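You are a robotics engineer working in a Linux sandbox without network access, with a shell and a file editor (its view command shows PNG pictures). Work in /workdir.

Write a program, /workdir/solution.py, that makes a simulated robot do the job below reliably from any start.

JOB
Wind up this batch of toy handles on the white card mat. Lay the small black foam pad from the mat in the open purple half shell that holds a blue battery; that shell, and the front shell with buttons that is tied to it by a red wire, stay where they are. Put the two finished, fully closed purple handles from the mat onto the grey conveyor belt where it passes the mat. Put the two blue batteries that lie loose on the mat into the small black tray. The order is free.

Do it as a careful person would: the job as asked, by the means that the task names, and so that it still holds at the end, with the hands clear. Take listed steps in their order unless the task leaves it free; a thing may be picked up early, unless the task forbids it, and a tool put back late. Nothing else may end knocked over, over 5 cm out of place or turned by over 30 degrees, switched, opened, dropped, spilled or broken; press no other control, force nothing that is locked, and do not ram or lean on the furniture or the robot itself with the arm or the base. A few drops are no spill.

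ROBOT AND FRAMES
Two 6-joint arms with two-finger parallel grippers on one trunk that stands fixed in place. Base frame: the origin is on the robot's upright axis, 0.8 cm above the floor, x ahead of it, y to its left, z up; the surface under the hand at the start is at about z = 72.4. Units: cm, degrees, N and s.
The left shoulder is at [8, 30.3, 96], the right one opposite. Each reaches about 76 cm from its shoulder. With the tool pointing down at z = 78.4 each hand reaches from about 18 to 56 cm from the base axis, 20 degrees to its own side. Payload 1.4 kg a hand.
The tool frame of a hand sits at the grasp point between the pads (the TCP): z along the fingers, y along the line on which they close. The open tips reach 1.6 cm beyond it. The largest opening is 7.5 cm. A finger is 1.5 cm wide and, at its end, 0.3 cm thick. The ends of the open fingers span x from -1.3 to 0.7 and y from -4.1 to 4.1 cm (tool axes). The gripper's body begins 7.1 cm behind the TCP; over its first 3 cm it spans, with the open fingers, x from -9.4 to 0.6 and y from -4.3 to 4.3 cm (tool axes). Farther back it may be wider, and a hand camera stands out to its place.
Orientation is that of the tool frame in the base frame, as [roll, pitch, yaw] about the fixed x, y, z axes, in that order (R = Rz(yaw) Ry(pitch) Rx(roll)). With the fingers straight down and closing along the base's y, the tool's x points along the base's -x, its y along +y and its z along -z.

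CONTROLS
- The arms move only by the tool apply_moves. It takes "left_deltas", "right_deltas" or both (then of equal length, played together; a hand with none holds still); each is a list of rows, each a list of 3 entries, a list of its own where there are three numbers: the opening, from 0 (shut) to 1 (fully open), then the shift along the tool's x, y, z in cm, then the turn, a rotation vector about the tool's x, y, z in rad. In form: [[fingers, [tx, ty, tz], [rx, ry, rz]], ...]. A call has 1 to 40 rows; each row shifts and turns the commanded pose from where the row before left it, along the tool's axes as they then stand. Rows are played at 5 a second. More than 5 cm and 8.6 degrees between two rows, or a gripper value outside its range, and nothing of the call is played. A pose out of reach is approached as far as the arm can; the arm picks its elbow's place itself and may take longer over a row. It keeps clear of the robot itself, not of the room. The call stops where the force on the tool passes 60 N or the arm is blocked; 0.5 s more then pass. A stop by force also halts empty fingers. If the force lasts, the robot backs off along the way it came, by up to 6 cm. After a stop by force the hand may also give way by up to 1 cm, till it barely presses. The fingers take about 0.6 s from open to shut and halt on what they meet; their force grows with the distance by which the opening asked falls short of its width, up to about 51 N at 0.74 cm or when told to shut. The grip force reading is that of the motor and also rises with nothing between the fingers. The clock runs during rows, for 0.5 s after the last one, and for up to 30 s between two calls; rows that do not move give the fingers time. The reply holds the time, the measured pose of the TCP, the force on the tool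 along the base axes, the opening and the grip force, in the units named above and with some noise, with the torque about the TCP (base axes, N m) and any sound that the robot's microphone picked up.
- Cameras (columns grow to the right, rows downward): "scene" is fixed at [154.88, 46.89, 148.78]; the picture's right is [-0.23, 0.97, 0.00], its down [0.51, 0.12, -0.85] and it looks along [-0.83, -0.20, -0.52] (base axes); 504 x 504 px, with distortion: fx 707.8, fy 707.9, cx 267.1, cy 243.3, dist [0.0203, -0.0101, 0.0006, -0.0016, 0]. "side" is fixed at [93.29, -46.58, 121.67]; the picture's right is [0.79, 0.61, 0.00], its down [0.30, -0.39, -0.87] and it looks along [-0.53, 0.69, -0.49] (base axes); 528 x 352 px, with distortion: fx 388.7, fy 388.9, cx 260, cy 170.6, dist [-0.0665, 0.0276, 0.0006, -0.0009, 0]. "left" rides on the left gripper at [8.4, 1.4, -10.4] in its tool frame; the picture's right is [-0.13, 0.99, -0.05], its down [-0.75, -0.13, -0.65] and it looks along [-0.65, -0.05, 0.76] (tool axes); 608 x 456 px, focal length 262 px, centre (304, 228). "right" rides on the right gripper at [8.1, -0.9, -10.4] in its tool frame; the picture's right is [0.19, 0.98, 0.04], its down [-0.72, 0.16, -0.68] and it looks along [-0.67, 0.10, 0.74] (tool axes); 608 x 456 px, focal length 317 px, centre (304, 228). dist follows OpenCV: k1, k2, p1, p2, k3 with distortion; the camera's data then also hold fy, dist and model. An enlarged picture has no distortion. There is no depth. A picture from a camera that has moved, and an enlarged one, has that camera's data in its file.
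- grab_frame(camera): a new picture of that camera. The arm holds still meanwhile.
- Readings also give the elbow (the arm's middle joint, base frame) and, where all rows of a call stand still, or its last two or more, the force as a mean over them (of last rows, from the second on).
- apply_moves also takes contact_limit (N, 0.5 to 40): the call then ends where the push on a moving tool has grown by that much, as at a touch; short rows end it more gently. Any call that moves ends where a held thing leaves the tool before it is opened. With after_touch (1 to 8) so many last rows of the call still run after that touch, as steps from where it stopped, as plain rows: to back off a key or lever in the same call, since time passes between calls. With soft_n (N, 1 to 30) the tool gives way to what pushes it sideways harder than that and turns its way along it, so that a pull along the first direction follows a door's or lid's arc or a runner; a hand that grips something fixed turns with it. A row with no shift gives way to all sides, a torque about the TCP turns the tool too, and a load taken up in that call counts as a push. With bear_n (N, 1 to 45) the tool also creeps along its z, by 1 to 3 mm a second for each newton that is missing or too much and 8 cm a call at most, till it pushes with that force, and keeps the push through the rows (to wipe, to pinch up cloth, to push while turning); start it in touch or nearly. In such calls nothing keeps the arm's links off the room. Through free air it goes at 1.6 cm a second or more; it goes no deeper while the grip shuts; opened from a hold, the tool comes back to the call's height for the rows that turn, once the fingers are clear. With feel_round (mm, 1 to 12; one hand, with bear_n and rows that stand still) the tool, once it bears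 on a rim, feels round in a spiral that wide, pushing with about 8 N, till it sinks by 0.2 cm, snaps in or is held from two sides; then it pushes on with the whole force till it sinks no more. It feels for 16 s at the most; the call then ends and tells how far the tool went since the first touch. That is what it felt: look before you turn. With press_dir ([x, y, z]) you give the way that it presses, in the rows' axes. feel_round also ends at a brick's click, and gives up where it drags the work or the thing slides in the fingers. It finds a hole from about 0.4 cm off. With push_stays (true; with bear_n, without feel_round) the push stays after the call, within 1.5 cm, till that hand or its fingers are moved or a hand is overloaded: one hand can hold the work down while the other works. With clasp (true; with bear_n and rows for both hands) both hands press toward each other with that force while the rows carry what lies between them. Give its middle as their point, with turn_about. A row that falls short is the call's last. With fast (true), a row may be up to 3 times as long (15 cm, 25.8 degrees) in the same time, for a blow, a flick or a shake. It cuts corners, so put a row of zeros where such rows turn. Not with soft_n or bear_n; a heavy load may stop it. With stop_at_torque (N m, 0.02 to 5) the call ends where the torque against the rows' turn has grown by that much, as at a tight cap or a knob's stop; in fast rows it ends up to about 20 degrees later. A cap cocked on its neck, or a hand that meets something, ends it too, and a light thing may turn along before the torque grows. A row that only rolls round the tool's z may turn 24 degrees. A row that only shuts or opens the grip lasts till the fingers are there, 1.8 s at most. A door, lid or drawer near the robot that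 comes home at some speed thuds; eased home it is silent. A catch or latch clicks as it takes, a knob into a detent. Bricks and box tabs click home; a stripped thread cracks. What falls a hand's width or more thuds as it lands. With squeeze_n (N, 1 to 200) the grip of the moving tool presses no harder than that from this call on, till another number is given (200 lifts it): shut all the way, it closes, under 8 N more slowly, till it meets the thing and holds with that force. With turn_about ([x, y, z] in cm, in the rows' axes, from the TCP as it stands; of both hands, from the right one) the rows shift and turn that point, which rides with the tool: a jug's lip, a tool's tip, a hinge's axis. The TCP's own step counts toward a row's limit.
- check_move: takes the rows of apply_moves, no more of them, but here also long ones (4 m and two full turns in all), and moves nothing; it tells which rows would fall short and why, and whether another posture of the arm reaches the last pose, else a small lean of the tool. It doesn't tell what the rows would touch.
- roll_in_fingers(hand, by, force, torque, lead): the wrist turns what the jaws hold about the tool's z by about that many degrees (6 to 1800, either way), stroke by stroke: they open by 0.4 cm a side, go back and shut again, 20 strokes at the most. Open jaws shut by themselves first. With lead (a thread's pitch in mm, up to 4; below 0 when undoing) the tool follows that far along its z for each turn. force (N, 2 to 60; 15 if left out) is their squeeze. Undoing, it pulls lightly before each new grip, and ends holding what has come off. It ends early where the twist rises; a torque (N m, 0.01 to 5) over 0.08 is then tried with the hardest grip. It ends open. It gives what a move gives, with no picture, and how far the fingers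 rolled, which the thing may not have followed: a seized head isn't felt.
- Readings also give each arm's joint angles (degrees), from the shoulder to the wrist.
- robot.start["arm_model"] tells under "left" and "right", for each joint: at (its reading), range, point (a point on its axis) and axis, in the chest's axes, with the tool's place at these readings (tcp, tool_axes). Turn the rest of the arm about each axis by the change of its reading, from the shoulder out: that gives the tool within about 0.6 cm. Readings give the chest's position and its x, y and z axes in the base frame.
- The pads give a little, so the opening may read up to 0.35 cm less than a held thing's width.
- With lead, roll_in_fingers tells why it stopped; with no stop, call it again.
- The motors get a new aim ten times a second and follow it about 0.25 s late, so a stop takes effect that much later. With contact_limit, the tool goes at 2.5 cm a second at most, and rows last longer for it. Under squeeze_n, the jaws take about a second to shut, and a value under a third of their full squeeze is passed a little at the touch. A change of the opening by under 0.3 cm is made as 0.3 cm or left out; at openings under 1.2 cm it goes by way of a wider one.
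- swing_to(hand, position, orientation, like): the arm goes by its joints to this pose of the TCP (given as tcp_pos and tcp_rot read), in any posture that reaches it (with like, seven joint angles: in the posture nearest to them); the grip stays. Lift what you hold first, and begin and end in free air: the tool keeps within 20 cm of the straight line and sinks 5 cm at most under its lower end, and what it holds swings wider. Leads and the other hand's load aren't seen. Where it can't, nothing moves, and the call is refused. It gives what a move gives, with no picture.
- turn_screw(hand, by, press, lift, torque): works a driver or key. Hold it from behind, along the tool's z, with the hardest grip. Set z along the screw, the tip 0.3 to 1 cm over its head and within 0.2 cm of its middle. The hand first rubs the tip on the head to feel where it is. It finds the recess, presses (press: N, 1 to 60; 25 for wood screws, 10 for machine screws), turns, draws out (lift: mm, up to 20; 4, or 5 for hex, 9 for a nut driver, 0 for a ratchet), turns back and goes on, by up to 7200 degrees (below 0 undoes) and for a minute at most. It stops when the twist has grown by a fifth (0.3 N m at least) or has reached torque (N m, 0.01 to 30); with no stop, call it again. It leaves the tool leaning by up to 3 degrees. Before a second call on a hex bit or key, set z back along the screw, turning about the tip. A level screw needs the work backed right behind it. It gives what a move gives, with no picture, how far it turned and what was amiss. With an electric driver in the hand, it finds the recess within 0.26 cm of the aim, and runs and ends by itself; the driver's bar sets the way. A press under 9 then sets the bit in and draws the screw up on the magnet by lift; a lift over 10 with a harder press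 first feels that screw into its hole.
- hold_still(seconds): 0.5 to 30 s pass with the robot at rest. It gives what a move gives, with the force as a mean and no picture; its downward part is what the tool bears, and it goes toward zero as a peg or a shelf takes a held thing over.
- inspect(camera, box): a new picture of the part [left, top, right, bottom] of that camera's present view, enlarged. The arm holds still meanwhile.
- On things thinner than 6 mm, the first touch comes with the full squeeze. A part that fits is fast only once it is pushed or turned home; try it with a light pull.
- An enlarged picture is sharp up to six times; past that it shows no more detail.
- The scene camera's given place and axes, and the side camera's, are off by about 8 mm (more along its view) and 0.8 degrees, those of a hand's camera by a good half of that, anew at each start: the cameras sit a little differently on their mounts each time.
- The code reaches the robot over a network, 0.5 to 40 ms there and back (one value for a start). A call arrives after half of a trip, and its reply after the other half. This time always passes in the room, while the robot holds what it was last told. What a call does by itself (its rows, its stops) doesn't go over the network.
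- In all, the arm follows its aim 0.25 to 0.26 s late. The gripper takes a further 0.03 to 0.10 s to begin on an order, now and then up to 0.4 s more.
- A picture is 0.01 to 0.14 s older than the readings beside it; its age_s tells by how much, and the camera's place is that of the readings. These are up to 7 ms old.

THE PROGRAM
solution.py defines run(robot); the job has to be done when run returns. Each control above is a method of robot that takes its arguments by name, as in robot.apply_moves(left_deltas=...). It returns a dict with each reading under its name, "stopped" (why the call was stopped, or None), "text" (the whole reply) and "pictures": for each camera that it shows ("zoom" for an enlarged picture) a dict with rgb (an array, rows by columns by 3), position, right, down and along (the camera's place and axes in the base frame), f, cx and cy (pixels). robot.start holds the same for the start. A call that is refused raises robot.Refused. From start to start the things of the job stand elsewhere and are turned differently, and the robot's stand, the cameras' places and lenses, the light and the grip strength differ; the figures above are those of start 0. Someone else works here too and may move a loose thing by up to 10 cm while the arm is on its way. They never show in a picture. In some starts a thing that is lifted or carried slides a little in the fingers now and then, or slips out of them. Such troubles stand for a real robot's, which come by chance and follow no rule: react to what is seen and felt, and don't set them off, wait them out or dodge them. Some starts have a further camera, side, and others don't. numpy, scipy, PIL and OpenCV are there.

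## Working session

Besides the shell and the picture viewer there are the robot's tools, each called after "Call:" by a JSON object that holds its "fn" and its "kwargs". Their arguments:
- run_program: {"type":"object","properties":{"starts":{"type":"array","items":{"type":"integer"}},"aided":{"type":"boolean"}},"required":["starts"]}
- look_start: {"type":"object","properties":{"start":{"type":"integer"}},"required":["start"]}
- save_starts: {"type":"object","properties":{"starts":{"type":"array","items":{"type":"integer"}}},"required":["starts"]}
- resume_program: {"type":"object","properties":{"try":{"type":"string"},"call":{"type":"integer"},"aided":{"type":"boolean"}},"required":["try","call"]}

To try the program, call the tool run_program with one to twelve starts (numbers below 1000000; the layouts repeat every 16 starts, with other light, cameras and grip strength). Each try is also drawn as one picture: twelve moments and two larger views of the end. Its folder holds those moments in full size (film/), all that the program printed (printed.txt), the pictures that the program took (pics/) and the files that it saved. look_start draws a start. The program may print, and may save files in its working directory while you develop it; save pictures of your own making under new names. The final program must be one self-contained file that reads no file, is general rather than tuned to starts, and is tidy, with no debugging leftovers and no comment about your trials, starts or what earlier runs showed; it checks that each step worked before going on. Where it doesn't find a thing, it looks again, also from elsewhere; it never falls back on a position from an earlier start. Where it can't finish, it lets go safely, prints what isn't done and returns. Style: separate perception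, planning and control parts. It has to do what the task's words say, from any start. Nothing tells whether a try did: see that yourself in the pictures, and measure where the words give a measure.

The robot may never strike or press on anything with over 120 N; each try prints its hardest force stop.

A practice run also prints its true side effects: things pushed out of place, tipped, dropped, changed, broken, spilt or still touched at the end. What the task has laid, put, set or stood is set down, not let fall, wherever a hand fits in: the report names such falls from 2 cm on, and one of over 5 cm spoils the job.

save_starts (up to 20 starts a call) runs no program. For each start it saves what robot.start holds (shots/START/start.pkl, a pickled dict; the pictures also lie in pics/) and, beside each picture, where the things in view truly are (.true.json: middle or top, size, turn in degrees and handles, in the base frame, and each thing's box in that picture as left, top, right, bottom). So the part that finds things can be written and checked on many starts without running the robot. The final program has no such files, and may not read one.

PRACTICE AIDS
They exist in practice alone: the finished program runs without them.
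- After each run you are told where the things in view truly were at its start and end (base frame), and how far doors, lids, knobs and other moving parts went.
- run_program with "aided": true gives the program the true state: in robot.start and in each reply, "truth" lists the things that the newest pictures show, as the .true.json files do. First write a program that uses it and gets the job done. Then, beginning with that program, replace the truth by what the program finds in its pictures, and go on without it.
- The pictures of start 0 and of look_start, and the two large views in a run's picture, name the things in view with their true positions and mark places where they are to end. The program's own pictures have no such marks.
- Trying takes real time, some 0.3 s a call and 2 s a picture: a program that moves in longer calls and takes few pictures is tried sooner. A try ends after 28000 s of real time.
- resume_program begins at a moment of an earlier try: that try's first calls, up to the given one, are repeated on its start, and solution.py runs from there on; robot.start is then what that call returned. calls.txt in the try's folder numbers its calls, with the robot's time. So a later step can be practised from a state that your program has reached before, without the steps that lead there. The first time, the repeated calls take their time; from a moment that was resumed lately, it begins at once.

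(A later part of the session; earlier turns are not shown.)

```bash
cd /workdir && cat src/d_things.py
```

```text
# ======================================================================================
# Perception: the things of the job
# ======================================================================================

def rings(sections, arc=(0, 360)):
    """Points on a round body.  A section is its place along the axis, height and radius."""
    angles = np.radians(np.arange(arc[0], arc[1] + 1, 30))
    return np.array([[along, radius * np.cos(angle), height + radius * np.sin(angle)]
                     for along, height, radius in sections for angle in angles])


def slab(length, width, height):
    return np.stack(combinations([-length / 2, length / 2], [-width / 2, width / 2], [height]), -1)


def blue_evidence(colours):
    blue = spread(spread(colours.blue, 1), -1)
    return np.where(blue, 1.0, colours.purple - 1.0)


def purple_evidence(colours):
    body = ndimage.binary_fill_holes(spread(spread(colours.purple, 1), -1))
    return np.where(body, 1.0, colours.blue - 1.0)


def black_evidence(colours):
    tint = np.maximum(np.abs(colours.greenish) / 0.075, np.abs(colours.bluish) / 0.25)
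    return np.clip(np.minimum(2 - 2 * tint, (125 - colours.grey) / 20), -1, 1)


@dataclass(eq=False)
class Kind:
    """A kind of thing: the corners of its shape, and which colours speak for it (1)
    or against it (-1)."""
    name: str
    shape: np.ndarray
    evidence: object

    def placed(self, centre, yaw, scale):
        return Thing(centre, yaw, *scale * np.ptp(self.shape, axis=0), self)


@dataclass(eq=False)
class Thing(Box):
    kind: Kind = None

    def points(self):
        scale = [self.length, self.width, self.height] / np.ptp(self.kind.shape, axis=0)
        return self.at(*(self.kind.shape * scale).T)

    def moved(self, along, across, swing):
        """Shifted, and turned so that its ends swing by that much."""
        return replace(self, centre=self.at(along, across), yaw=self.yaw + 2 * swing / self.length)


BODY = [(-8.2, 1.15, 1.15), (3.9, 1.75, 1.75), (8.2, 1.95, 1.15)]
HANDLE = Kind("handle", rings(BODY), purple_evidence)
OPEN_SHELL = Kind("open shell", rings(BODY, (180, 360)), purple_evidence)
FRONT_SHELL = Kind("front shell", rings([(x, 0, r + 0.1) for x, _, r in BODY], (0, 180)),
                   purple_evidence)
BATTERY = Kind("battery", rings([(-2.4, 0.65, 0.65), (2.4, 0.65, 0.65)]), blue_evidence)
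TRAY = Kind("tray", np.vstack([slab(10.6, 4.8, 0), slab(11.8, 5.9, 1.6)]), black_evidence)
PAD = Kind("foam pad", np.vstack([slab(3.3, 1.3, 0), slab(3.3, 1.3, 1.0)]), black_evidence)
PAD_SEAT = 0.5          # height of the ribs in the open shell, as a share of its own


class Silhouettes:
    """What several views say about one kind of thing near one place."""

    def __init__(self, views, white, thing, others=()):
        self.raster = Raster(Box(thing.centre, thing.yaw + np.pi / 2, thing.width, thing.length)
                             .grown(2.5 + 1.5 * thing.height), 10)
        self.layers = []
        for view in views:
            camera = view.pose[:3, 3]
            colours = Colours(*view.flat(self.raster), white)
            seen = np.uint8(colours.seen & steep(view, self.raster))
            evidence = np.float32(thing.kind.evidence(colours))
            for other in others:
                outline = self.raster.cast(camera, other.points())
                if other.kind is thing.kind:
                    fill_hull(evidence, outline, -0.3)
                elif other.distance(thing.centre) > 0 or other.length < thing.length:
                    fill_hull(seen, outline, 0)
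            maps = np.stack([evidence * seen, seen, np.ones_like(seen)], -1)
            if seen.any():
                self.layers.append((camera, np.float32(np.cumsum(maps, axis=1) - maps / 2)))

    def sums(self, thing):
        """For each view: the evidence, the seen area and the whole area in the thing's outline."""
        sums, points = np.zeros((len(self.layers), 3)), thing.points()
        for k, (camera, table) in enumerate(self.layers):
            hull = cv2.convexHull(np.float32(self.raster.cast(camera, points)))[:, 0]
            edges = np.roll(hull, -1, axis=0) - hull
            places = hull[:, None] + edges[:, None] * (np.arange(24)[:, None] + 0.5) / 24
            sums[k] = edges[:, 1] @ sample(table, np.clip(places, 0, np.array(self.raster.size) - 1)).mean(1)
        return sums / self.raster.scale ** 2

    def evidence(self, thing):
        return self.sums(thing)[:, 0].sum()

    def support(self, thing):
        """The share of the thing's seen outline that has its colour, and how many views'
        worth of it is seen."""
        evidence, seen, area = self.sums(thing).T
        return 0.5 + 0.5 * evidence.sum() / max(seen.sum(), 1e-3), (seen / np.maximum(area, 1)).sum()

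    def fitted(self, thing, give=0.0):
        """The thing where it fits best; its size may give by that share."""
        def changed(x):
            scale = 1 + give * np.tanh(x[3:].sum())
            return replace(thing.moved(*2.5 * np.tanh(x[:3] / 2.5)), length=scale * thing.length,
                           width=scale * thing.width, height=scale * thing.height)

        return changed(climbed(lambda x: self.evidence(changed(x)) - 0.1 * x @ x,
                               [0.5] * (4 if give else 3), 0.02))

    def best_fit(self, guesses):
        return max((self.fitted(guess, 0.08) for guess in guesses), key=self.evidence)


class PadEdges:
    """The pad is as black as the print that it may lie on, so it is known by its sharp
    edges with plain, dark faces between them."""

    EDGES = np.array([(a, a | bit) for a in range(8) for bit in (1, 2, 4) if not a & bit])

    def __init__(self, views, pad, reach):
        self.raster, self.reach = Raster(Box(pad.centre, 0.0, 12, 12), 20), reach
        distance = pad.distance(self.raster.points())
        near = distance < 1.5
        self.layers = []
        for view in views:
            rgb, seen = view.flat(self.raster)
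            if (seen & steep(view, self.raster))[distance < 2 * reach - 0.9].mean() > 0.9:
                shade = np.log(rgb.max(-1) + 10)
                black = min(np.percentile(shade[near], 60),
                            np.log(0.4 * np.percentile(view.rgb[::8, ::8], 98) + 10))
                dark = blurred(np.minimum(shade, black + 0.5), 1.0)
                flaws = (np.tanh(np.hypot(*np.gradient(blurred(dark, 1.0))) / 0.03) ** 2
                         + 3 * np.clip((shade - black - 0.45) / 0.3, 0, 1))
                self.layers.append((view.pose[:3, 3], dark, np.float32(flaws)))

    def scores(self, pad, shifts=np.zeros((1, 3)), gap=1.5):
        """How well the views show the pad, up to 1, at each of the shifts."""
        offsets = shifts[:, None, :2] * self.raster.scale
        edges = pad.corners()[self.EDGES]
        middles = pad.local(edges.mean(1)) - pad.height / 2 * UP
        along, across = combinations(np.linspace(-0.4, 0.4, 8), [-0.27, 0, 0.27])
        faces = pad.at(along * pad.length, across * pad.width, pad.height)
        sides, ends, flawed = np.zeros((3, len(shifts)))
        for camera, dark, flaws in self.layers:
            towards = pad.local(camera) - pad.height / 2 * UP - middles
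            visible = (np.round(middles, 3) * towards > 0).any(1)
            long = np.ptp(self.EDGES[visible], axis=1) == 4
            first, last = self.raster.cast(camera, edges[visible]).transpose(1, 0, 2)[:, :, None]
            places = first + (last - first) * np.linspace(0.1, 0.9, 8)[:, None]
            normals = gap * unit(last - first)[..., ::-1] * [1, -1]
            one, other = (sample(dark, offsets + (places + side * normals).reshape(-1, 2))
                          for side in (1, -1))
            steps = np.abs(np.tanh((one - other) / 0.07).reshape(len(shifts), -1, 8).mean(-1))
            sides += steps[:, long].mean(1)
            ends += np.average(steps, axis=1, weights=np.linalg.norm(last - first, axis=(1, 2)) * ~long)
            flawed += sample(flaws, offsets + self.raster.cast(camera, faces)).mean(1)
        return (np.minimum(sides, ends) - flawed) / max(len(self.layers), 1)

    def searched(self, pad, yaws):
        steps = np.arange(-self.reach, self.reach + 0.01, 0.12)
        shifts = np.stack(combinations(steps, steps, [0.0]), -1)
        scores = np.array([self.scores(replace(pad, yaw=yaw), shifts, 2.5) for yaw in yaws])
        yaw, shift = np.unravel_index(scores.argmax(), scores.shape)
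        pad = replace(pad, centre=pad.centre + shifts[shift], yaw=yaws[yaw])

        def changed(x):
            return replace(pad.moved(*x[:3]), width=pad.width + 0.35 * np.tanh(3 * x[3]),
                           height=pad.height + 0.35 * np.tanh(3 * x[4]))

        pad = changed(climbed(lambda x: self.scores(changed(x))[0], [0.1] * 5, 0.01))
        return pad, self.scores(pad)[0]


def steep(view, raster):
    """Where a view looks down steeply enough to tell places."""
    return unit(view.pose[:3, 3] - raster.points())[..., 2] > 0.4


@dataclass
class Layout:
    """What lies where on the bench."""
    mat: Box
    belt: Box
    things: list

    def all(self, kind):
        return [thing for thing in self.things if thing.kind is kind]

    def one(self, kind):
        return next(iter(self.all(kind)), None)

    def without(self, *gone):
        return replace(self, things=[thing for thing in self.things
                                     if not any(thing is other for other in gone)])


class Finder:
    """Finds the things of the job in a set of located views."""

    def __init__(self, bench, views):
        self.mat, self.white, self.views = bench.mat, bench.white, views
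        self.scale = bench.mat.width / MAT_WIDTH

    def layout(self):
        cells = {battery: self.shell_round(battery) for battery in self.batteries()}
        things = self.purple_things([shell for shell in cells.values() if shell])
        things += [battery for battery in cells
                   if not cells[battery] and all(other.distance(battery.centre) > 0 for other in things)]
        things += self.trays(things) + (self.laid_pads(things) or self.loose_pads(things))
        return Layout(self.mat, self.belt(), things)

    def tracked(self, thing, others):
        """The thing as the views show it near its known place, or None if it isn't there."""
        if thing.kind is PAD and thing.centre[2] > self.mat.centre[2] + 0.1:
            return next(iter(self.laid_pads(others)), None)
        if thing.kind is PAD:
            found, score = PadEdges(self.views, thing, 0.48).searched(thing, [thing.yaw])
            DBG('track pad', round(score, 2), thing.local(found.centre))
            return thing.put(found.pose) if score > 0.3 else None
        shown = Silhouettes(self.views, self.white, thing, others)
        found = shown.fitted(thing)
        share, seen = shown.support(found)
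        DBG('track', thing.kind.name, round(share, 2), round(seen, 2), thing.local(found.centre), round((found.yaw-thing.yaw)/DEG))
        moved = np.linalg.norm(found.corners() - thing.corners(), axis=1).max()
        return found if share > 0.72 and seen > 0.1 and moved < 2.0 else None

    def fused(self, raster, evidence):
        """The mean evidence of the views on a raster."""
        total, count = 0.0, 0.3
        for view in self.views:
            colours = Colours(*view.flat(raster), self.white)
            seen = colours.seen & steep(view, raster)
            total, count = total + evidence(colours) * seen, count + seen
        return total / count

    def candidates(self, kind, raster, evidence, allowed, least, count, layers=((0.0, 1.0),)):
        """Places where the evidence has the outline of a kind, the best first."""
        points, evidence, allowed = raster.points(), evidence.copy(), allowed.copy()
        model = kind.placed(self.mat.centre, 0.0, self.scale)
        size = (0.95 * model.length, 0.85 * model.width)
        for _ in range(count):
            box, score = best_box(raster, evidence, [size], np.arange(0, np.pi, min(1.4 / size[0], 0.3)),
                                  layers, allowed)
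            if score < least * size[0] * size[1]:
                return
            yield replace(model, centre=box.lifted_to(self.mat.centre[2]).centre, yaw=box.yaw)
            distance = box.distance(points)
            evidence[distance < 0.3], allowed[distance < 0.3] = evidence.min(), False

    def shell_round(self, battery):
        """The open shell that holds a battery, or None if the battery lies loose."""
        guesses = [OPEN_SHELL.placed(battery.at(along * self.scale), battery.yaw + half, self.scale)
                   for along, half in ((-1.1, 0), (1.1, np.pi))]
        shown = Silhouettes(self.views, self.white, guesses[0].moved(1.1, 0, 0))
        shell = shown.best_fit(guesses)
        DBG('shell?', round(shown.support(shell)[0], 2), shell.local(battery.centre))
        holds = shell.distance(battery.centre) < -0.25 * shell.width
        return shell if holds and shown.support(shell)[0] > 0.7 else None

    def purple_things(self, open_shells):
        """The open shell on the mat, the front shell beside it, and the handles."""
        zone = Box(self.mat.at(-4, -6, 1.3 * self.scale), self.mat.yaw,
                   self.mat.length + 10, self.mat.width + 28)
        raster = Raster(zone.grown(9), 3)
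        points, evidence = raster.points(), self.fused(raster, purple_evidence)
        for shell in open_shells:
            evidence[shell.distance(points) < 0] = -1
        bars = list(self.candidates(HANDLE, raster, evidence, zone.distance(points) < 0, 0.3, 6))
        for shell in sorted(open_shells, key=lambda shell: self.mat.distance(shell.centre))[:1]:
            front = min(bars, key=lambda bar: np.linalg.norm(bar.centre - shell.centre), default=None)
            if front is not None and np.linalg.norm(front.centre - shell.centre) < 8:
                bars[bars.index(front)] = FRONT_SHELL.placed(front.centre, front.yaw, self.scale)
            bars.append(OPEN_SHELL.placed(shell.centre, shell.yaw, self.scale))
        for k, bar in enumerate(bars):
            shown = Silhouettes(self.views, self.white, bar, bars[:k] + bars[k + 1:])
            halves = [0] if bar.kind is OPEN_SHELL else [0, np.pi]
            bars[k] = shown.best_fit(replace(bar, yaw=bar.yaw + half) for half in halves)
        return bars

    def confirmed(self, candidates, others):
        found = []
        for thing in candidates:
            shown = Silhouettes(self.views, self.white, thing, others + found)
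            thing = shown.fitted(thing, 0.08)
            share, seen = shown.support(thing)
            if share > 0.65 and seen > 0.5:
                found.append(thing)
        return found

    def batteries(self):
        raster = Raster(self.mat.grown(22).lifted_to(self.mat.centre[2] + 0.8), 4)
        allowed = self.mat.local(raster.points())[..., 0] < self.mat.length / 2
        evidence = self.fused(raster, blue_evidence)
        return self.confirmed(self.candidates(BATTERY, raster, evidence, allowed, 0.1, 6), [])

    def trays(self, others):
        raster = Raster(self.mat.grown(28).lifted_to(self.mat.centre[2] + 1.0), 2)
        distance = self.mat.distance(raster.points())
        evidence = self.fused(raster, lambda colours: np.maximum(black_evidence(colours),
                                                                 2.0 * colours.blue - 1))
        found = self.candidates(TRAY, raster, np.where(distance > 0, evidence, -1),
                                (distance > 1) & (distance < 20), 0.7, 1,
                                ((0.0, 1.0), (1.0, 1.0), (2.3, -1.0)))
        return self.confirmed(found, others)

    def laid_pads(self, others):
        """The pad in the open shell: a black stretch between its purple rims."""
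        pads = []
        for shell in (thing for thing in others if thing.kind is OPEN_SHELL):
            pad = PAD.placed(shell.at(up=PAD_SEAT * shell.height), shell.yaw, self.scale)
            raster = Raster(Box(shell.at(up=0.72 * shell.height), shell.yaw,
                                0.85 * shell.length, 0.7 * pad.width), 10)
            black = ndimage.uniform_filter1d(self.fused(raster, black_evidence).mean(0),
                                             int(8 * pad.length), mode="constant", cval=-1)
            DBG('laid pad', round(black.max(), 2), (black.argmax() - len(black) / 2) / 10)
            if black.max() > 0.2:
                pads.append(pad.moved((black.argmax() - len(black) / 2) / raster.scale, 0, 0))
        return pads

    def loose_pads(self, others):
        raster = Raster(self.mat.grown(-0.5).lifted_to(self.mat.centre[2] + 0.3), 6)
        disc = cv2.getStructuringElement(cv2.MORPH_ELLIPSE, (19, 19))

        def darkness(colours):
            """Small spots that are black on white, or blacker than the black print."""
            if colours.seen.sum() < 100:
                return 0.0
            shade = np.float32(np.log(colours.grey))
            white = np.percentile(shade[colours.seen], 97)
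            black = np.median(np.append(shade[colours.seen & (shade < white - 0.7)], white - 1.3))
            on_white, on_black = (cv2.morphologyEx(np.minimum(shade, np.float32(most)),
                                                   cv2.MORPH_BLACKHAT, disc) for most in (white, black))
            return np.clip(np.maximum((on_white - 0.9) / 0.3, on_black / 0.35), 0, 1)

        allowed = np.ones(raster.size[::-1], bool)
        evidence = self.fused(raster, darkness)
        for other in others:
            evidence[other.distance(raster.points()) < 0.3 * other.height] = 0
        streaks = [next(box_sums(raster, evidence, yaw, [(11, 0.5)])) / 5.5
                   for yaw in np.arange(0, 180, 6) * DEG]
        evidence = np.maximum(evidence - 1.3 * np.max(streaks, axis=0), 0)
        fits = [PadEdges(self.views, pad, 1.2).searched(pad, np.arange(0, 180, 6) * DEG)
                for pad in self.candidates(PAD, raster, evidence, allowed, 0.01, 8)]
        return [pad for pad, score in sorted(fits, key=lambda fit: fit[1])[-1:] if score > 0.52]

    def belt(self):
        """The stretch of the belt along the mat, from its near edge on."""
        raster = Raster(self.mat.grown(16), 3)
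        evidence = self.fused(raster, lambda colours: np.where(
            (colours.cool + colours.bluish > 0.08) & (colours.bluish > 0) & (colours.bluish < 0.25)
            & (colours.grey > 65), 1.0, spread(colours.purple, 2) - 1.0))
        along, across = combinations(np.linspace(-0.75, 0.5, 60) * self.mat.length,
                                     np.linspace(-2.75, 2.75, 12))
        edges = [Box(self.mat.at(0, -self.mat.width / 2 - gap), self.mat.yaw + skew, 0, 0)
                 for gap, skew in zip(*combinations(np.arange(-2, 10, 0.25), np.arange(-12, 13) * DEG))]
        steps = [np.mean(raster.sample(evidence, edge.at(along, across)) * -np.sign(across))
                 for edge in edges]
        edge, width = edges[np.argmax(steps)], 0.7 * self.mat.width
        return Box(edge.at(0, -width / 2, -0.2), edge.yaw, self.mat.length, width) if max(steps) > 0.15 else None
```

```bash
cd /workdir && cat src/e_plan.py src/f_control.py
```

```text
# ======================================================================================
# Planning
# ======================================================================================

CLUTTER_HEIGHT = 6.2    # allowed for whatever stands beside the mat
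TRAVEL_HEIGHT = 8.5     # of the lowest part of an empty hand on its way
HOVER_HEIGHT = 5.0      # of the fingertips over a thing, before and after a grip
JOINT_MARGIN = 2.5 * DEG
OUT_OF_QUESTION = 1e3   # a cost


@dataclass
class Handling:
    """How a kind of thing is gripped."""
    axis: float         # height of the gripped axis, as a share of the thing's
    waist: float        # width at the grip, as a share of the thing's
    floor: float        # least height of the fingertips over the bench
    depths: tuple       # least and best reach of the fingertips beyond the axis
    leans: tuple        # greatest lean of the tool round the thing's axis and along it (degrees)
    roll: int           # how far the thing may be rolled on its way, for the sake of reach
    release: float      # how far each finger opens to let go
    room: float         # clearance that is comfortable
    squeeze: float
    shut: float = 0.0   # the opening that the fingers don't pass


HANDLING = {
    BATTERY: Handling(0.5, 1.0, 0.15, (0.15, 0.55), (16, 32), 0, 0.25, 1.0, 18),
    HANDLE: Handling(0.44, 0.9, 0.2, (0.25, 1.0), (28, 32), 28, 0.7, 2.2, 35),
    PAD: Handling(0.5, 1.0, 0.3, (-0.05, 0.25), (8, 32), 0, 0.2, 1.0, 2, 0.3),
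}


def hand_points(opening):
    """Points on the fingers, the gripper's body, its camera and the wrist, in the tool frame."""
    parts = [([-9.4, -4.5, 0.7], [-5.5, 0, 5.5], [-7.1]), ([7.5, 10.8], [-2.6, 2.6], [-9.8, -13]),
             ([-12.0], [-3.0, 3.0], [-13.0, -20.0])]
    return np.vstack([finger_corners(opening).reshape(-1, 3)]
                     + [np.stack(combinations(*part), -1) for part in parts])


def outline_points(thing):
    """Points round the foot of a thing, in its own frame."""
    along, across = combinations(np.linspace(-0.5, 0.5, 9), [-0.5, 0.5])
    return np.stack([along * thing.length, across * thing.width, 0 * along], -1)


def gap_to(box, points):
    return np.maximum(box.distance(points), points[..., 2] - box.centre[2] - box.height)


def clearance(layout, points, holder=None):
    """How far sets of points stay from all that is on the bench; they may enter the holder."""
    mat, height = layout.mat, points[..., 2] - layout.mat.centre[2]
    free = [Box(mat.at(-2.0), mat.yaw, mat.length + 3, mat.width + 24)]
    if layout.belt is not None:
        free.append(replace(layout.belt, centre=layout.belt.at(-10), length=layout.belt.length + 20))
    for tray in layout.all(TRAY):
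        free += [replace(tray.grown(1.5), centre=tray.centre + step * unit(mat.centre - tray.centre))
                 for step in (0, 4, 8)]
    gaps = [np.max([height - CLUTTER_HEIGHT] + [-area.distance(points) for area in free], axis=0)]
    gaps += [gap_to(thing, points) for thing in layout.without(holder).things]
    if holder is not None and holder.kind is TRAY:
        gaps.append(np.maximum(0.25 * height - 0.65 - holder.distance(points), height - holder.height))
    return np.min(gaps, axis=0).min(-1)


def shortfall(value, least, enough):
    """A cost that grows from 0 at enough to 1 at the least, and rules out anything less."""
    share = np.maximum(enough - value, 0) / (enough - least)
    return share ** 2 + OUT_OF_QUESTION * (share > 1)


def is_done(layout, thing):
    """Whether a thing lies where the job wants it."""
    if thing.kind is HANDLE:
        ends = thing.at(np.array([-0.5, 0.5]) * thing.length)
        return layout.belt is not None and layout.belt.distance(ends).max() < -0.45 * thing.width
    holder = holder_for(layout, thing.kind)
    return holder is not None and holder.distance(thing.centre) < -0.2 * holder.width


def holder_for(layout, kind):
    return layout.one({BATTERY: TRAY, PAD: OPEN_SHELL}.get(kind))


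def goals_for(layout, thing):
    """Poses in which a thing may be set down, and a cost for each."""
    holder = holder_for(layout, thing.kind)
    if thing.kind is HANDLE:
        holder = layout.belt
        along, inside, yaw, half = combinations(
            np.arange(-0.4, 0.3, 0.04) * holder.length, [1.6, 2.4, 3.4, 5.0, 8.0, 10.5],
            np.array([-40, -15, 0, 15, 40]) * DEG, [0, np.pi])
        reach = (np.abs(np.sin(yaw)) * thing.length + np.cos(yaw) * thing.width) / 2
        places, yaw = holder.at(along, holder.width / 2 - inside - reach, -0.1), yaw + half
        costs = (3 * shortfall(inside, 1.0, 5.0)
                 + 2 * shortfall((holder.length - thing.length) / 2 - abs(along), -4.0, 3.0))
    elif thing.kind is BATTERY:
        along, across, yaw, half = combinations(np.linspace(-0.22, 0.22, 11), np.linspace(-0.16, 0.16, 5),
                                                np.arange(-36, 37, 12) * DEG, [0, np.pi])
        places, yaw = holder.at(along * holder.length, across * holder.width, 0.1), yaw + half
        costs = 0 * yaw
    else:
        yaw = np.array([0, np.pi])
        places, costs = holder.at(np.full(2, -0.265 * holder.length), 0, PAD_SEAT * holder.height), 0 * yaw
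    keep = costs < OUT_OF_QUESTION
    return make_pose(turn((holder.yaw + yaw[keep, None]) * UP), places[keep]), costs[keep]


def grips_for(thing, opening):
    """Ways to grip a thing, in its frame: the tool's poses as it takes it and as it lets go,
    the ways back out from these, and their costs."""
    rule = HANDLING[thing.kind]
    lean, roll, pitch, half = combinations(
        np.arange(-rule.leans[0], rule.leans[0] + 1, 4), np.arange(0, rule.roll + 1, 7),
        np.arange(-rule.leans[1], rule.leans[1] + 1, 8), [0, np.pi])
    leans = np.stack([lean, lean + np.sign(lean) * roll])[..., None] * DEG
    upright = turn(half[:, None] * UP) @ turn((np.pi + leans) * [1, 0, 0])
    axes = upright @ turn(pitch[:, None] * [0, DEG, 0])
    hand = hand_points(opening) - TIP_REACH * UP
    axis, sink = rule.axis * thing.height, -axes[..., 2, 2]
    heights = axis + axes[0, :, 2] @ hand.T
    depth = np.minimum((heights.min(1) - rule.floor) / sink[0], rule.depths[1])
    grips = make_pose(axes, axis * UP + axes[..., 2] * (depth - TIP_REACH)[:, None])
    fall = np.maximum(-transform(grips[1], hand_points(waist(thing)))[..., 2].min(1), 0)
    body = transform(grips, hand_points(opening)[hand[:, 2] < -5.5])[..., 2].min((0, 2))
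    costs = ((lean / rule.leans[0]) ** 2 + (pitch / rule.leans[1]) ** 2 + roll / 12 + 4 * fall
             + shortfall(depth, *rule.depths) + shortfall(body, 1.2, 3.0))
    keep = (costs < OUT_OF_QUESTION) & ((roll == 0) | (abs(lean) >= 12))
    return grips[:, keep], (upright[..., 2] / upright[..., 2:, 2])[:, keep], costs[keep]


def waist(thing):
    return HANDLING[thing.kind].waist * thing.width


def release_width(thing):
    return waist(thing) + 2 * HANDLING[thing.kind].release


@dataclass
class Stop:
    """One end of a transfer: the thing as it lies there, and in its frame the tool's pose
    and its way out."""
    thing: Thing
    grip: np.ndarray
    way_out: np.ndarray

    def tool(self, out=0.0):
        """The tool's pose, drawn back by a height."""
        return self.thing.pose @ shifted(self.grip, out * self.way_out)


@dataclass
class Transfer:
    """One way to move a thing."""
    side: str
    take: Stop
    leave: Stop
    opening: float
    cost: float

    def room_needed(self):
        """Points on the hand and the thing as it is let go."""
        thing = self.leave.thing
        return np.vstack([transform(self.leave.tool(), hand_points(release_width(thing))),
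                          transform(thing.pose, outline_points(thing))])


class Planner:
    """Chooses grips, places and paths.  Its poses are true ones, in the bench's frame."""

    def __init__(self, eyes):
        self.eyes = eyes

    def joints(self, side, poses):
        """The joint readings at true poses, and their margin to the limits."""
        return self.eyes[side].kinematics.inverse(poses, self.eyes[side].offsets)

    def options(self, layout, thing, sides):
        """Ways to move a thing, the cheapest first."""
        rule, holder, rest = HANDLING[thing.kind], holder_for(layout, thing.kind), layout.without(thing)
        source = holder if holder is not None and holder.distance(thing.centre) < 0 else None
        goals, goal_costs = goals_for(layout, thing)
        room = clearance(rest, transform(goals, outline_points(thing)), holder)
        goals, goal_costs, room = goals[room > 0], goal_costs[room > 0], room[room > 0]
        results = [thing.put(goal) for goal in goals]
        options = []
        for side, (gap, gap_cost) in product(sides, ((0.85, 0.0), (0.5, 1.2))):
            opening = waist(thing) + 2 * gap
            grips, ways_out, costs = grips_for(thing, opening)
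            stages = np.stack([grips, shifted(grips, HOVER_HEIGHT * ways_out)], axis=1)
            joints, margin = self.joints(side, thing.pose @ stages[0])
            gaps = clearance(rest, transform(thing.pose @ stages[0], hand_points(opening)), source)
            costs = (costs + gap_cost + shortfall(margin.min(0), JOINT_MARGIN, 8 * DEG)
                     + 4 * shortfall(gaps.min(0), -0.2, rule.room))
            good = np.flatnonzero(costs < OUT_OF_QUESTION)
            if not len(good) or not len(goals):
                continue
            ends, margin = self.joints(side, goals[:, None, None] @ stages[1][:, good])
            totals = (costs[good] + goal_costs[:, None] + shortfall(margin.min(1), JOINT_MARGIN, 8 * DEG)
                      + 0.2 * np.abs(ends[:, 0, :, 5] - joints[0, good, 5]))
            goal, rank = combinations(np.arange(len(goals)), [k for k in (0, 1, 3, 8, 20) if k < len(good)])
            column = np.argsort(totals, axis=1)[goal, rank]
            hands = transform(goals[goal] @ grips[1, good[column]], hand_points(release_width(thing)))
            gaps = np.minimum(clearance(rest, hands, holder), room[goal])
            totals = totals[goal, column] + 4 * shortfall(gaps, 0.0, rule.room)
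            options += [Transfer(side, Stop(thing, grips[0, k], ways_out[0, k]),
                                 Stop(results[g], grips[1, k], ways_out[1, k]), opening, total)
                        for g, k, total in zip(goal, good[column], totals) if total < OUT_OF_QUESTION]
        return sorted(options, key=lambda option: option.cost)

    def transfer(self, layout, thing, follower, sides):
        """The best way to move a thing that leaves room for the next one of its kind."""
        options = self.options(layout, thing, sides)
        later = best_per_goal(self.options(layout.without(thing), follower, sides)) if follower else []
        if later:
            points = np.array([option.room_needed() for option in later])
            points = points[:, points[..., 2].min(0) < layout.mat.centre[2] + thing.height + 1]
            costs = np.array([option.cost for option in later])
            options = best_per_goal(options)[:300]
            for option in options:
                gaps = gap_to(option.leave.thing, points).min(1)
                option.cost += (costs + 4 * shortfall(gaps, 0.0, HANDLING[thing.kind].room)).min()
        carried = []
        for option in sorted(options, key=lambda option: option.cost)[:40]:
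            path = self.carry(layout, option)
            if path is not None:
                option.cost += 0.3 * (path[0] - option.take.tool())[2, 3]
                carried.append(option)
        return min(carried, key=lambda option: option.cost, default=None)

    def carry(self, layout, transfer):
        """The lowest path that takes the gripped thing, level, from over its place to over its goal."""
        side, take, leave, thing = transfer.side, transfer.take, transfer.leave, transfer.take.thing
        change = np.diff(self.joints(side, np.array([take.tool(), leave.tool()]))[0], axis=0)[0]
        swing = change[0] - change[5]
        swing += wrapped(leave.thing.yaw - thing.yaw - swing)
        share = np.linspace(0, 1, 25)[:, None]
        places = make_pose(turn((thing.yaw + share * swing) * UP),
                           thing.centre + share * (leave.thing.centre - thing.centre) * [1, 1, 0])
        level = places @ between(take.grip, leave.grip, share)
        points = np.vstack([hand_points(waist(thing)),
                            transform(np.linalg.inv(take.grip), outline_points(thing))])
        for lift in np.arange(4.0 if thing.kind is PAD else 2.5, 9.0, 0.5):
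            path = self.reachable(side, shifted(level, lift * UP))
            if (self.joints(side, path)[1].min() > 0
                    and clearance(layout.without(thing), transform(path[1:], points)).min() > 1.0):
                return path
        return None

    def reachable(self, side, poses):
        """The poses, drawn towards the arm's base as far as is needed to reach them."""
        inward = unit((self.eyes[side].kinematics.base - poses[:, :3, 3]) * [1, 1, 0])
        drawn = shifted(poses, np.arange(0, 8, 0.25)[:, None, None] * inward)
        margin = np.minimum(self.joints(side, drawn)[1], 0.8 * JOINT_MARGIN)
        return drawn[margin.argmax(0), np.arange(len(poses))]

    def travel(self, side, start, end, floor):
        """A path for the empty hand: up, across by the joints with all of it above a floor, down."""
        def raised(poses):
            lowest = transform(poses, hand_points(MAX_OPENING))[..., 2].min(-1)
            return self.reachable(side, shifted(poses, np.maximum(floor - lowest, 0)[:, None] * UP))

        kinematics = self.eyes[side].kinematics
        first, last = kinematics.inverse(raised(np.array([start, end])))[0]
        across = [kinematics.forward(joints) for joints in np.linspace(first, last, 24)]
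        return [*raised(np.array(across)), end]

    def look(self, side, target, height, roll):
        """A pose from which the hand's camera sees a place, or None if that is too far off."""
        offset = target - self.eyes[side].kinematics.base
        azimuth = np.arctan2(offset[1], offset[0])
        upright = turn((azimuth + np.pi - roll) * UP) @ turn([np.pi, 0, 0])
        strain = np.linspace(0, 1, 41)[:, None]
        poses = make_pose(turn(-35 * DEG * strain * heading(azimuth + np.pi / 2)) @ upright,
                          target + height * UP - 18 * strain * heading(azimuth))
        return next(iter(poses[self.joints(side, poses)[1] > 2 * JOINT_MARGIN]), None)


def best_per_goal(options):
    return list({option.leave.thing: option for option in reversed(options)}.values())


# ======================================================================================
# Control
# ======================================================================================

LEVER = np.repeat([1.0, 15.0], 3)     # weighs a pose's turn against its shift


class Setback(Exception):
    """A step didn't go as planned; the bench has to be looked over anew."""


class Trail:
    """How far a soft arm stays behind its command: by the tool's sag, and by each
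    joint's play against the way in which it has turned last."""

    USUAL_PLAY = np.array([0.2, 0.65, 0.35, 0.2, 0.25, 0.25]) * DEG
    MOST_SAG = np.repeat([2.0, 4 * DEG], 3)

    def __init__(self, kinematics):
        self.kinematics, self.play, self.sag = kinematics, self.USUAL_PLAY, np.zeros(6)
        self.record = [np.zeros((7, 6))]

    def command(self, joints, ways):
        return nudged(self.kinematics.forward(joints + self.play * ways), self.sag)

    def learn(self, joints, ways, command):
        pose = self.kinematics.forward(joints)
        effects = np.array([difference(pose, self.kinematics.forward(joints + step)) / DEG
                            for step in np.diag(ways) * DEG])
        lag = difference(pose, command)
        self.record.append(np.vstack([effects, lag]) * LEVER)
        changes = np.hstack(np.diff(self.record, axis=0)).T
        trust = 1 / self.USUAL_PLAY
        self.play = np.linalg.lstsq(np.vstack([changes[:, :6], np.diag(trust)]),
                                    np.r_[changes[:, 6], np.ones(6)], rcond=None)[0]
        self.sag = np.clip((self.sag + lag - self.play @ effects) / 2, -self.MOST_SAG, self.MOST_SAG)


class Arm:
    """One arm with its gripper and camera.  It takes true poses, and allows for what lies
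    between the truth and the readings (slack) and between the readings and the command."""

    def __init__(self, robot, side):
        self.robot, self.side, self.readings = robot, side, robot.start
        self.kinematics = Kinematics(robot.start["arm_model"][side],
                                     np.array(robot.start["chest position"]))
        camera = View.of(robot.start["pictures"][side])
        self.eye = Eye(self.kinematics, np.linalg.inv(self.read_pose) @ camera.pose)
        self.picture_size = camera.size
        self.command, self.opening = self.read_pose, MAX_OPENING
        self.slack, self.trail = np.zeros(6), Trail(self.kinematics)

    def reading(self, name):
        return self.readings[f"{self.side}_{name}"]

    @property
    def read_pose(self):
        axes = Rotation.from_euler("xyz", self.reading("tcp_rot"), degrees=True).as_matrix()
        return make_pose(axes, self.reading("tcp_pos"))

    @property
    def joints(self):
        return self.kinematics.inverse(self.read_pose)[0]

    @property
    def pose(self):
        return nudged(self.kinematics.forward(self.joints + self.eye.offsets), self.slack)

    def play(self, steps, **options):
        """Send steps of the commanded pose.  Tells why the robot stopped early, if it did."""
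        rows = [[self.opening / MAX_OPENING, step[:3, 3].tolist(), turn_vector(step[:3, :3]).tolist()]
                for step in steps]
        self.readings = self.robot.apply_moves(**{f"{self.side}_deltas": rows}, **options)
        return self.readings["stopped"]

    def move(self, path, pace):
        """Go through true poses by at most pace cm a row, taking up the joints' play first."""
        path = np.array([nudged(pose, -self.slack) for pose in [self.pose, *path]])
        aims = self.kinematics.inverse(path, self.eye.offsets)[0]
        ways = np.clip(np.diff(aims, axis=0) / (0.25 * DEG), -1, 1)
        ways = np.vstack([ways[0], ways])
        poses = paced([self.command, *map(self.trail.command, aims, ways)], pace)
        for first in range(0, len(poses) - 1, 40):
            part = poses[first:first + 41]
            stopped = self.play(np.linalg.inv(part[:-1]) @ part[1:])
            self.command = part[-1]
            if stopped:
                fine = paced(part, 0.1)
                misses = [difference(self.read_pose, pose) for pose in fine]
                self.command = fine[np.linalg.norm(misses * LEVER, axis=1).argmin()]
                raise Setback(f"the {self.side} arm was stopped ({stopped})")
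        self.trail.learn(self.joints, ways[-1], self.command)

    def settle(self, pose, tolerance):
        """Take out what is left of the level way to a pose near by."""
        for _ in range(4):
            miss = difference(pose, self.pose)
            if np.linalg.norm(miss[:2]) < tolerance:
                return
            self.move([shifted(pose, (min(miss[2], 0) - 0.15) * UP)], 0.4)

    def lower(self, pose):
        """Go down to a pose in short stages, till something holds the soft arm up.
        Tells how far above the pose the hand has stayed."""
        count = int(max(self.pose[2, 3] - pose[2, 3], 0)) + 1
        for stage in [*between(self.pose, pose, np.arange(1, count + 1)[:, None] / count), pose]:
            if 0.25 < self.pose[2, 3] - stage[2, 3] < 2.0:
                self.move([stage], 0.4)
        return self.pose[2, 3] - pose[2, 3]

    def rise(self, height):
        self.move([shifted(self.pose, height * UP)], 1.5)

    def open(self, opening):
        width = self.reading("width")
        for self.opening in np.linspace(width, opening, max(int((opening - width) / 0.4), 1) + 1)[1:]:
            self.play([np.eye(4)] * 2, squeeze_n=10)

    def shut(self, opening, squeeze):
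        self.opening = opening
        self.play([np.eye(4)] * 5, squeeze_n=squeeze)

    def picture(self, box=None):
        box = [0, 0, *self.picture_size] if box is None else box
        return enlarged(self.robot, self.side, box)


def enlarged(robot, camera, box):
    return View.of(robot.inspect(camera=camera, box=[int(edge) for edge in box])["pictures"]["zoom"])


def paced(path, pace):
    """Poses along a path, at most pace cm and 7 degrees apart and closer at its ends."""
    changes = np.array([difference(start, end) for start, end in zip(path, path[1:])])
    efforts = np.maximum(np.linalg.norm(changes[:, :3], axis=1) / pace,
                         np.linalg.norm(changes[:, 3:], axis=1) / min(7 * DEG, 4 * DEG * pace))
    marks = np.r_[0, np.cumsum(efforts + 1e-6)]
    strides = np.r_[0, 0.5, np.ones(int(marks[-1])), 0.5, 0]
    places = np.interp(np.cumsum(strides) * marks[-1] / strides.sum(), marks, np.arange(len(path)))
    legs = np.minimum(places.astype(int), len(path) - 2)
    return np.array([nudged(path[leg], (place - leg) * changes[leg]) for leg, place in zip(legs, places)])
```

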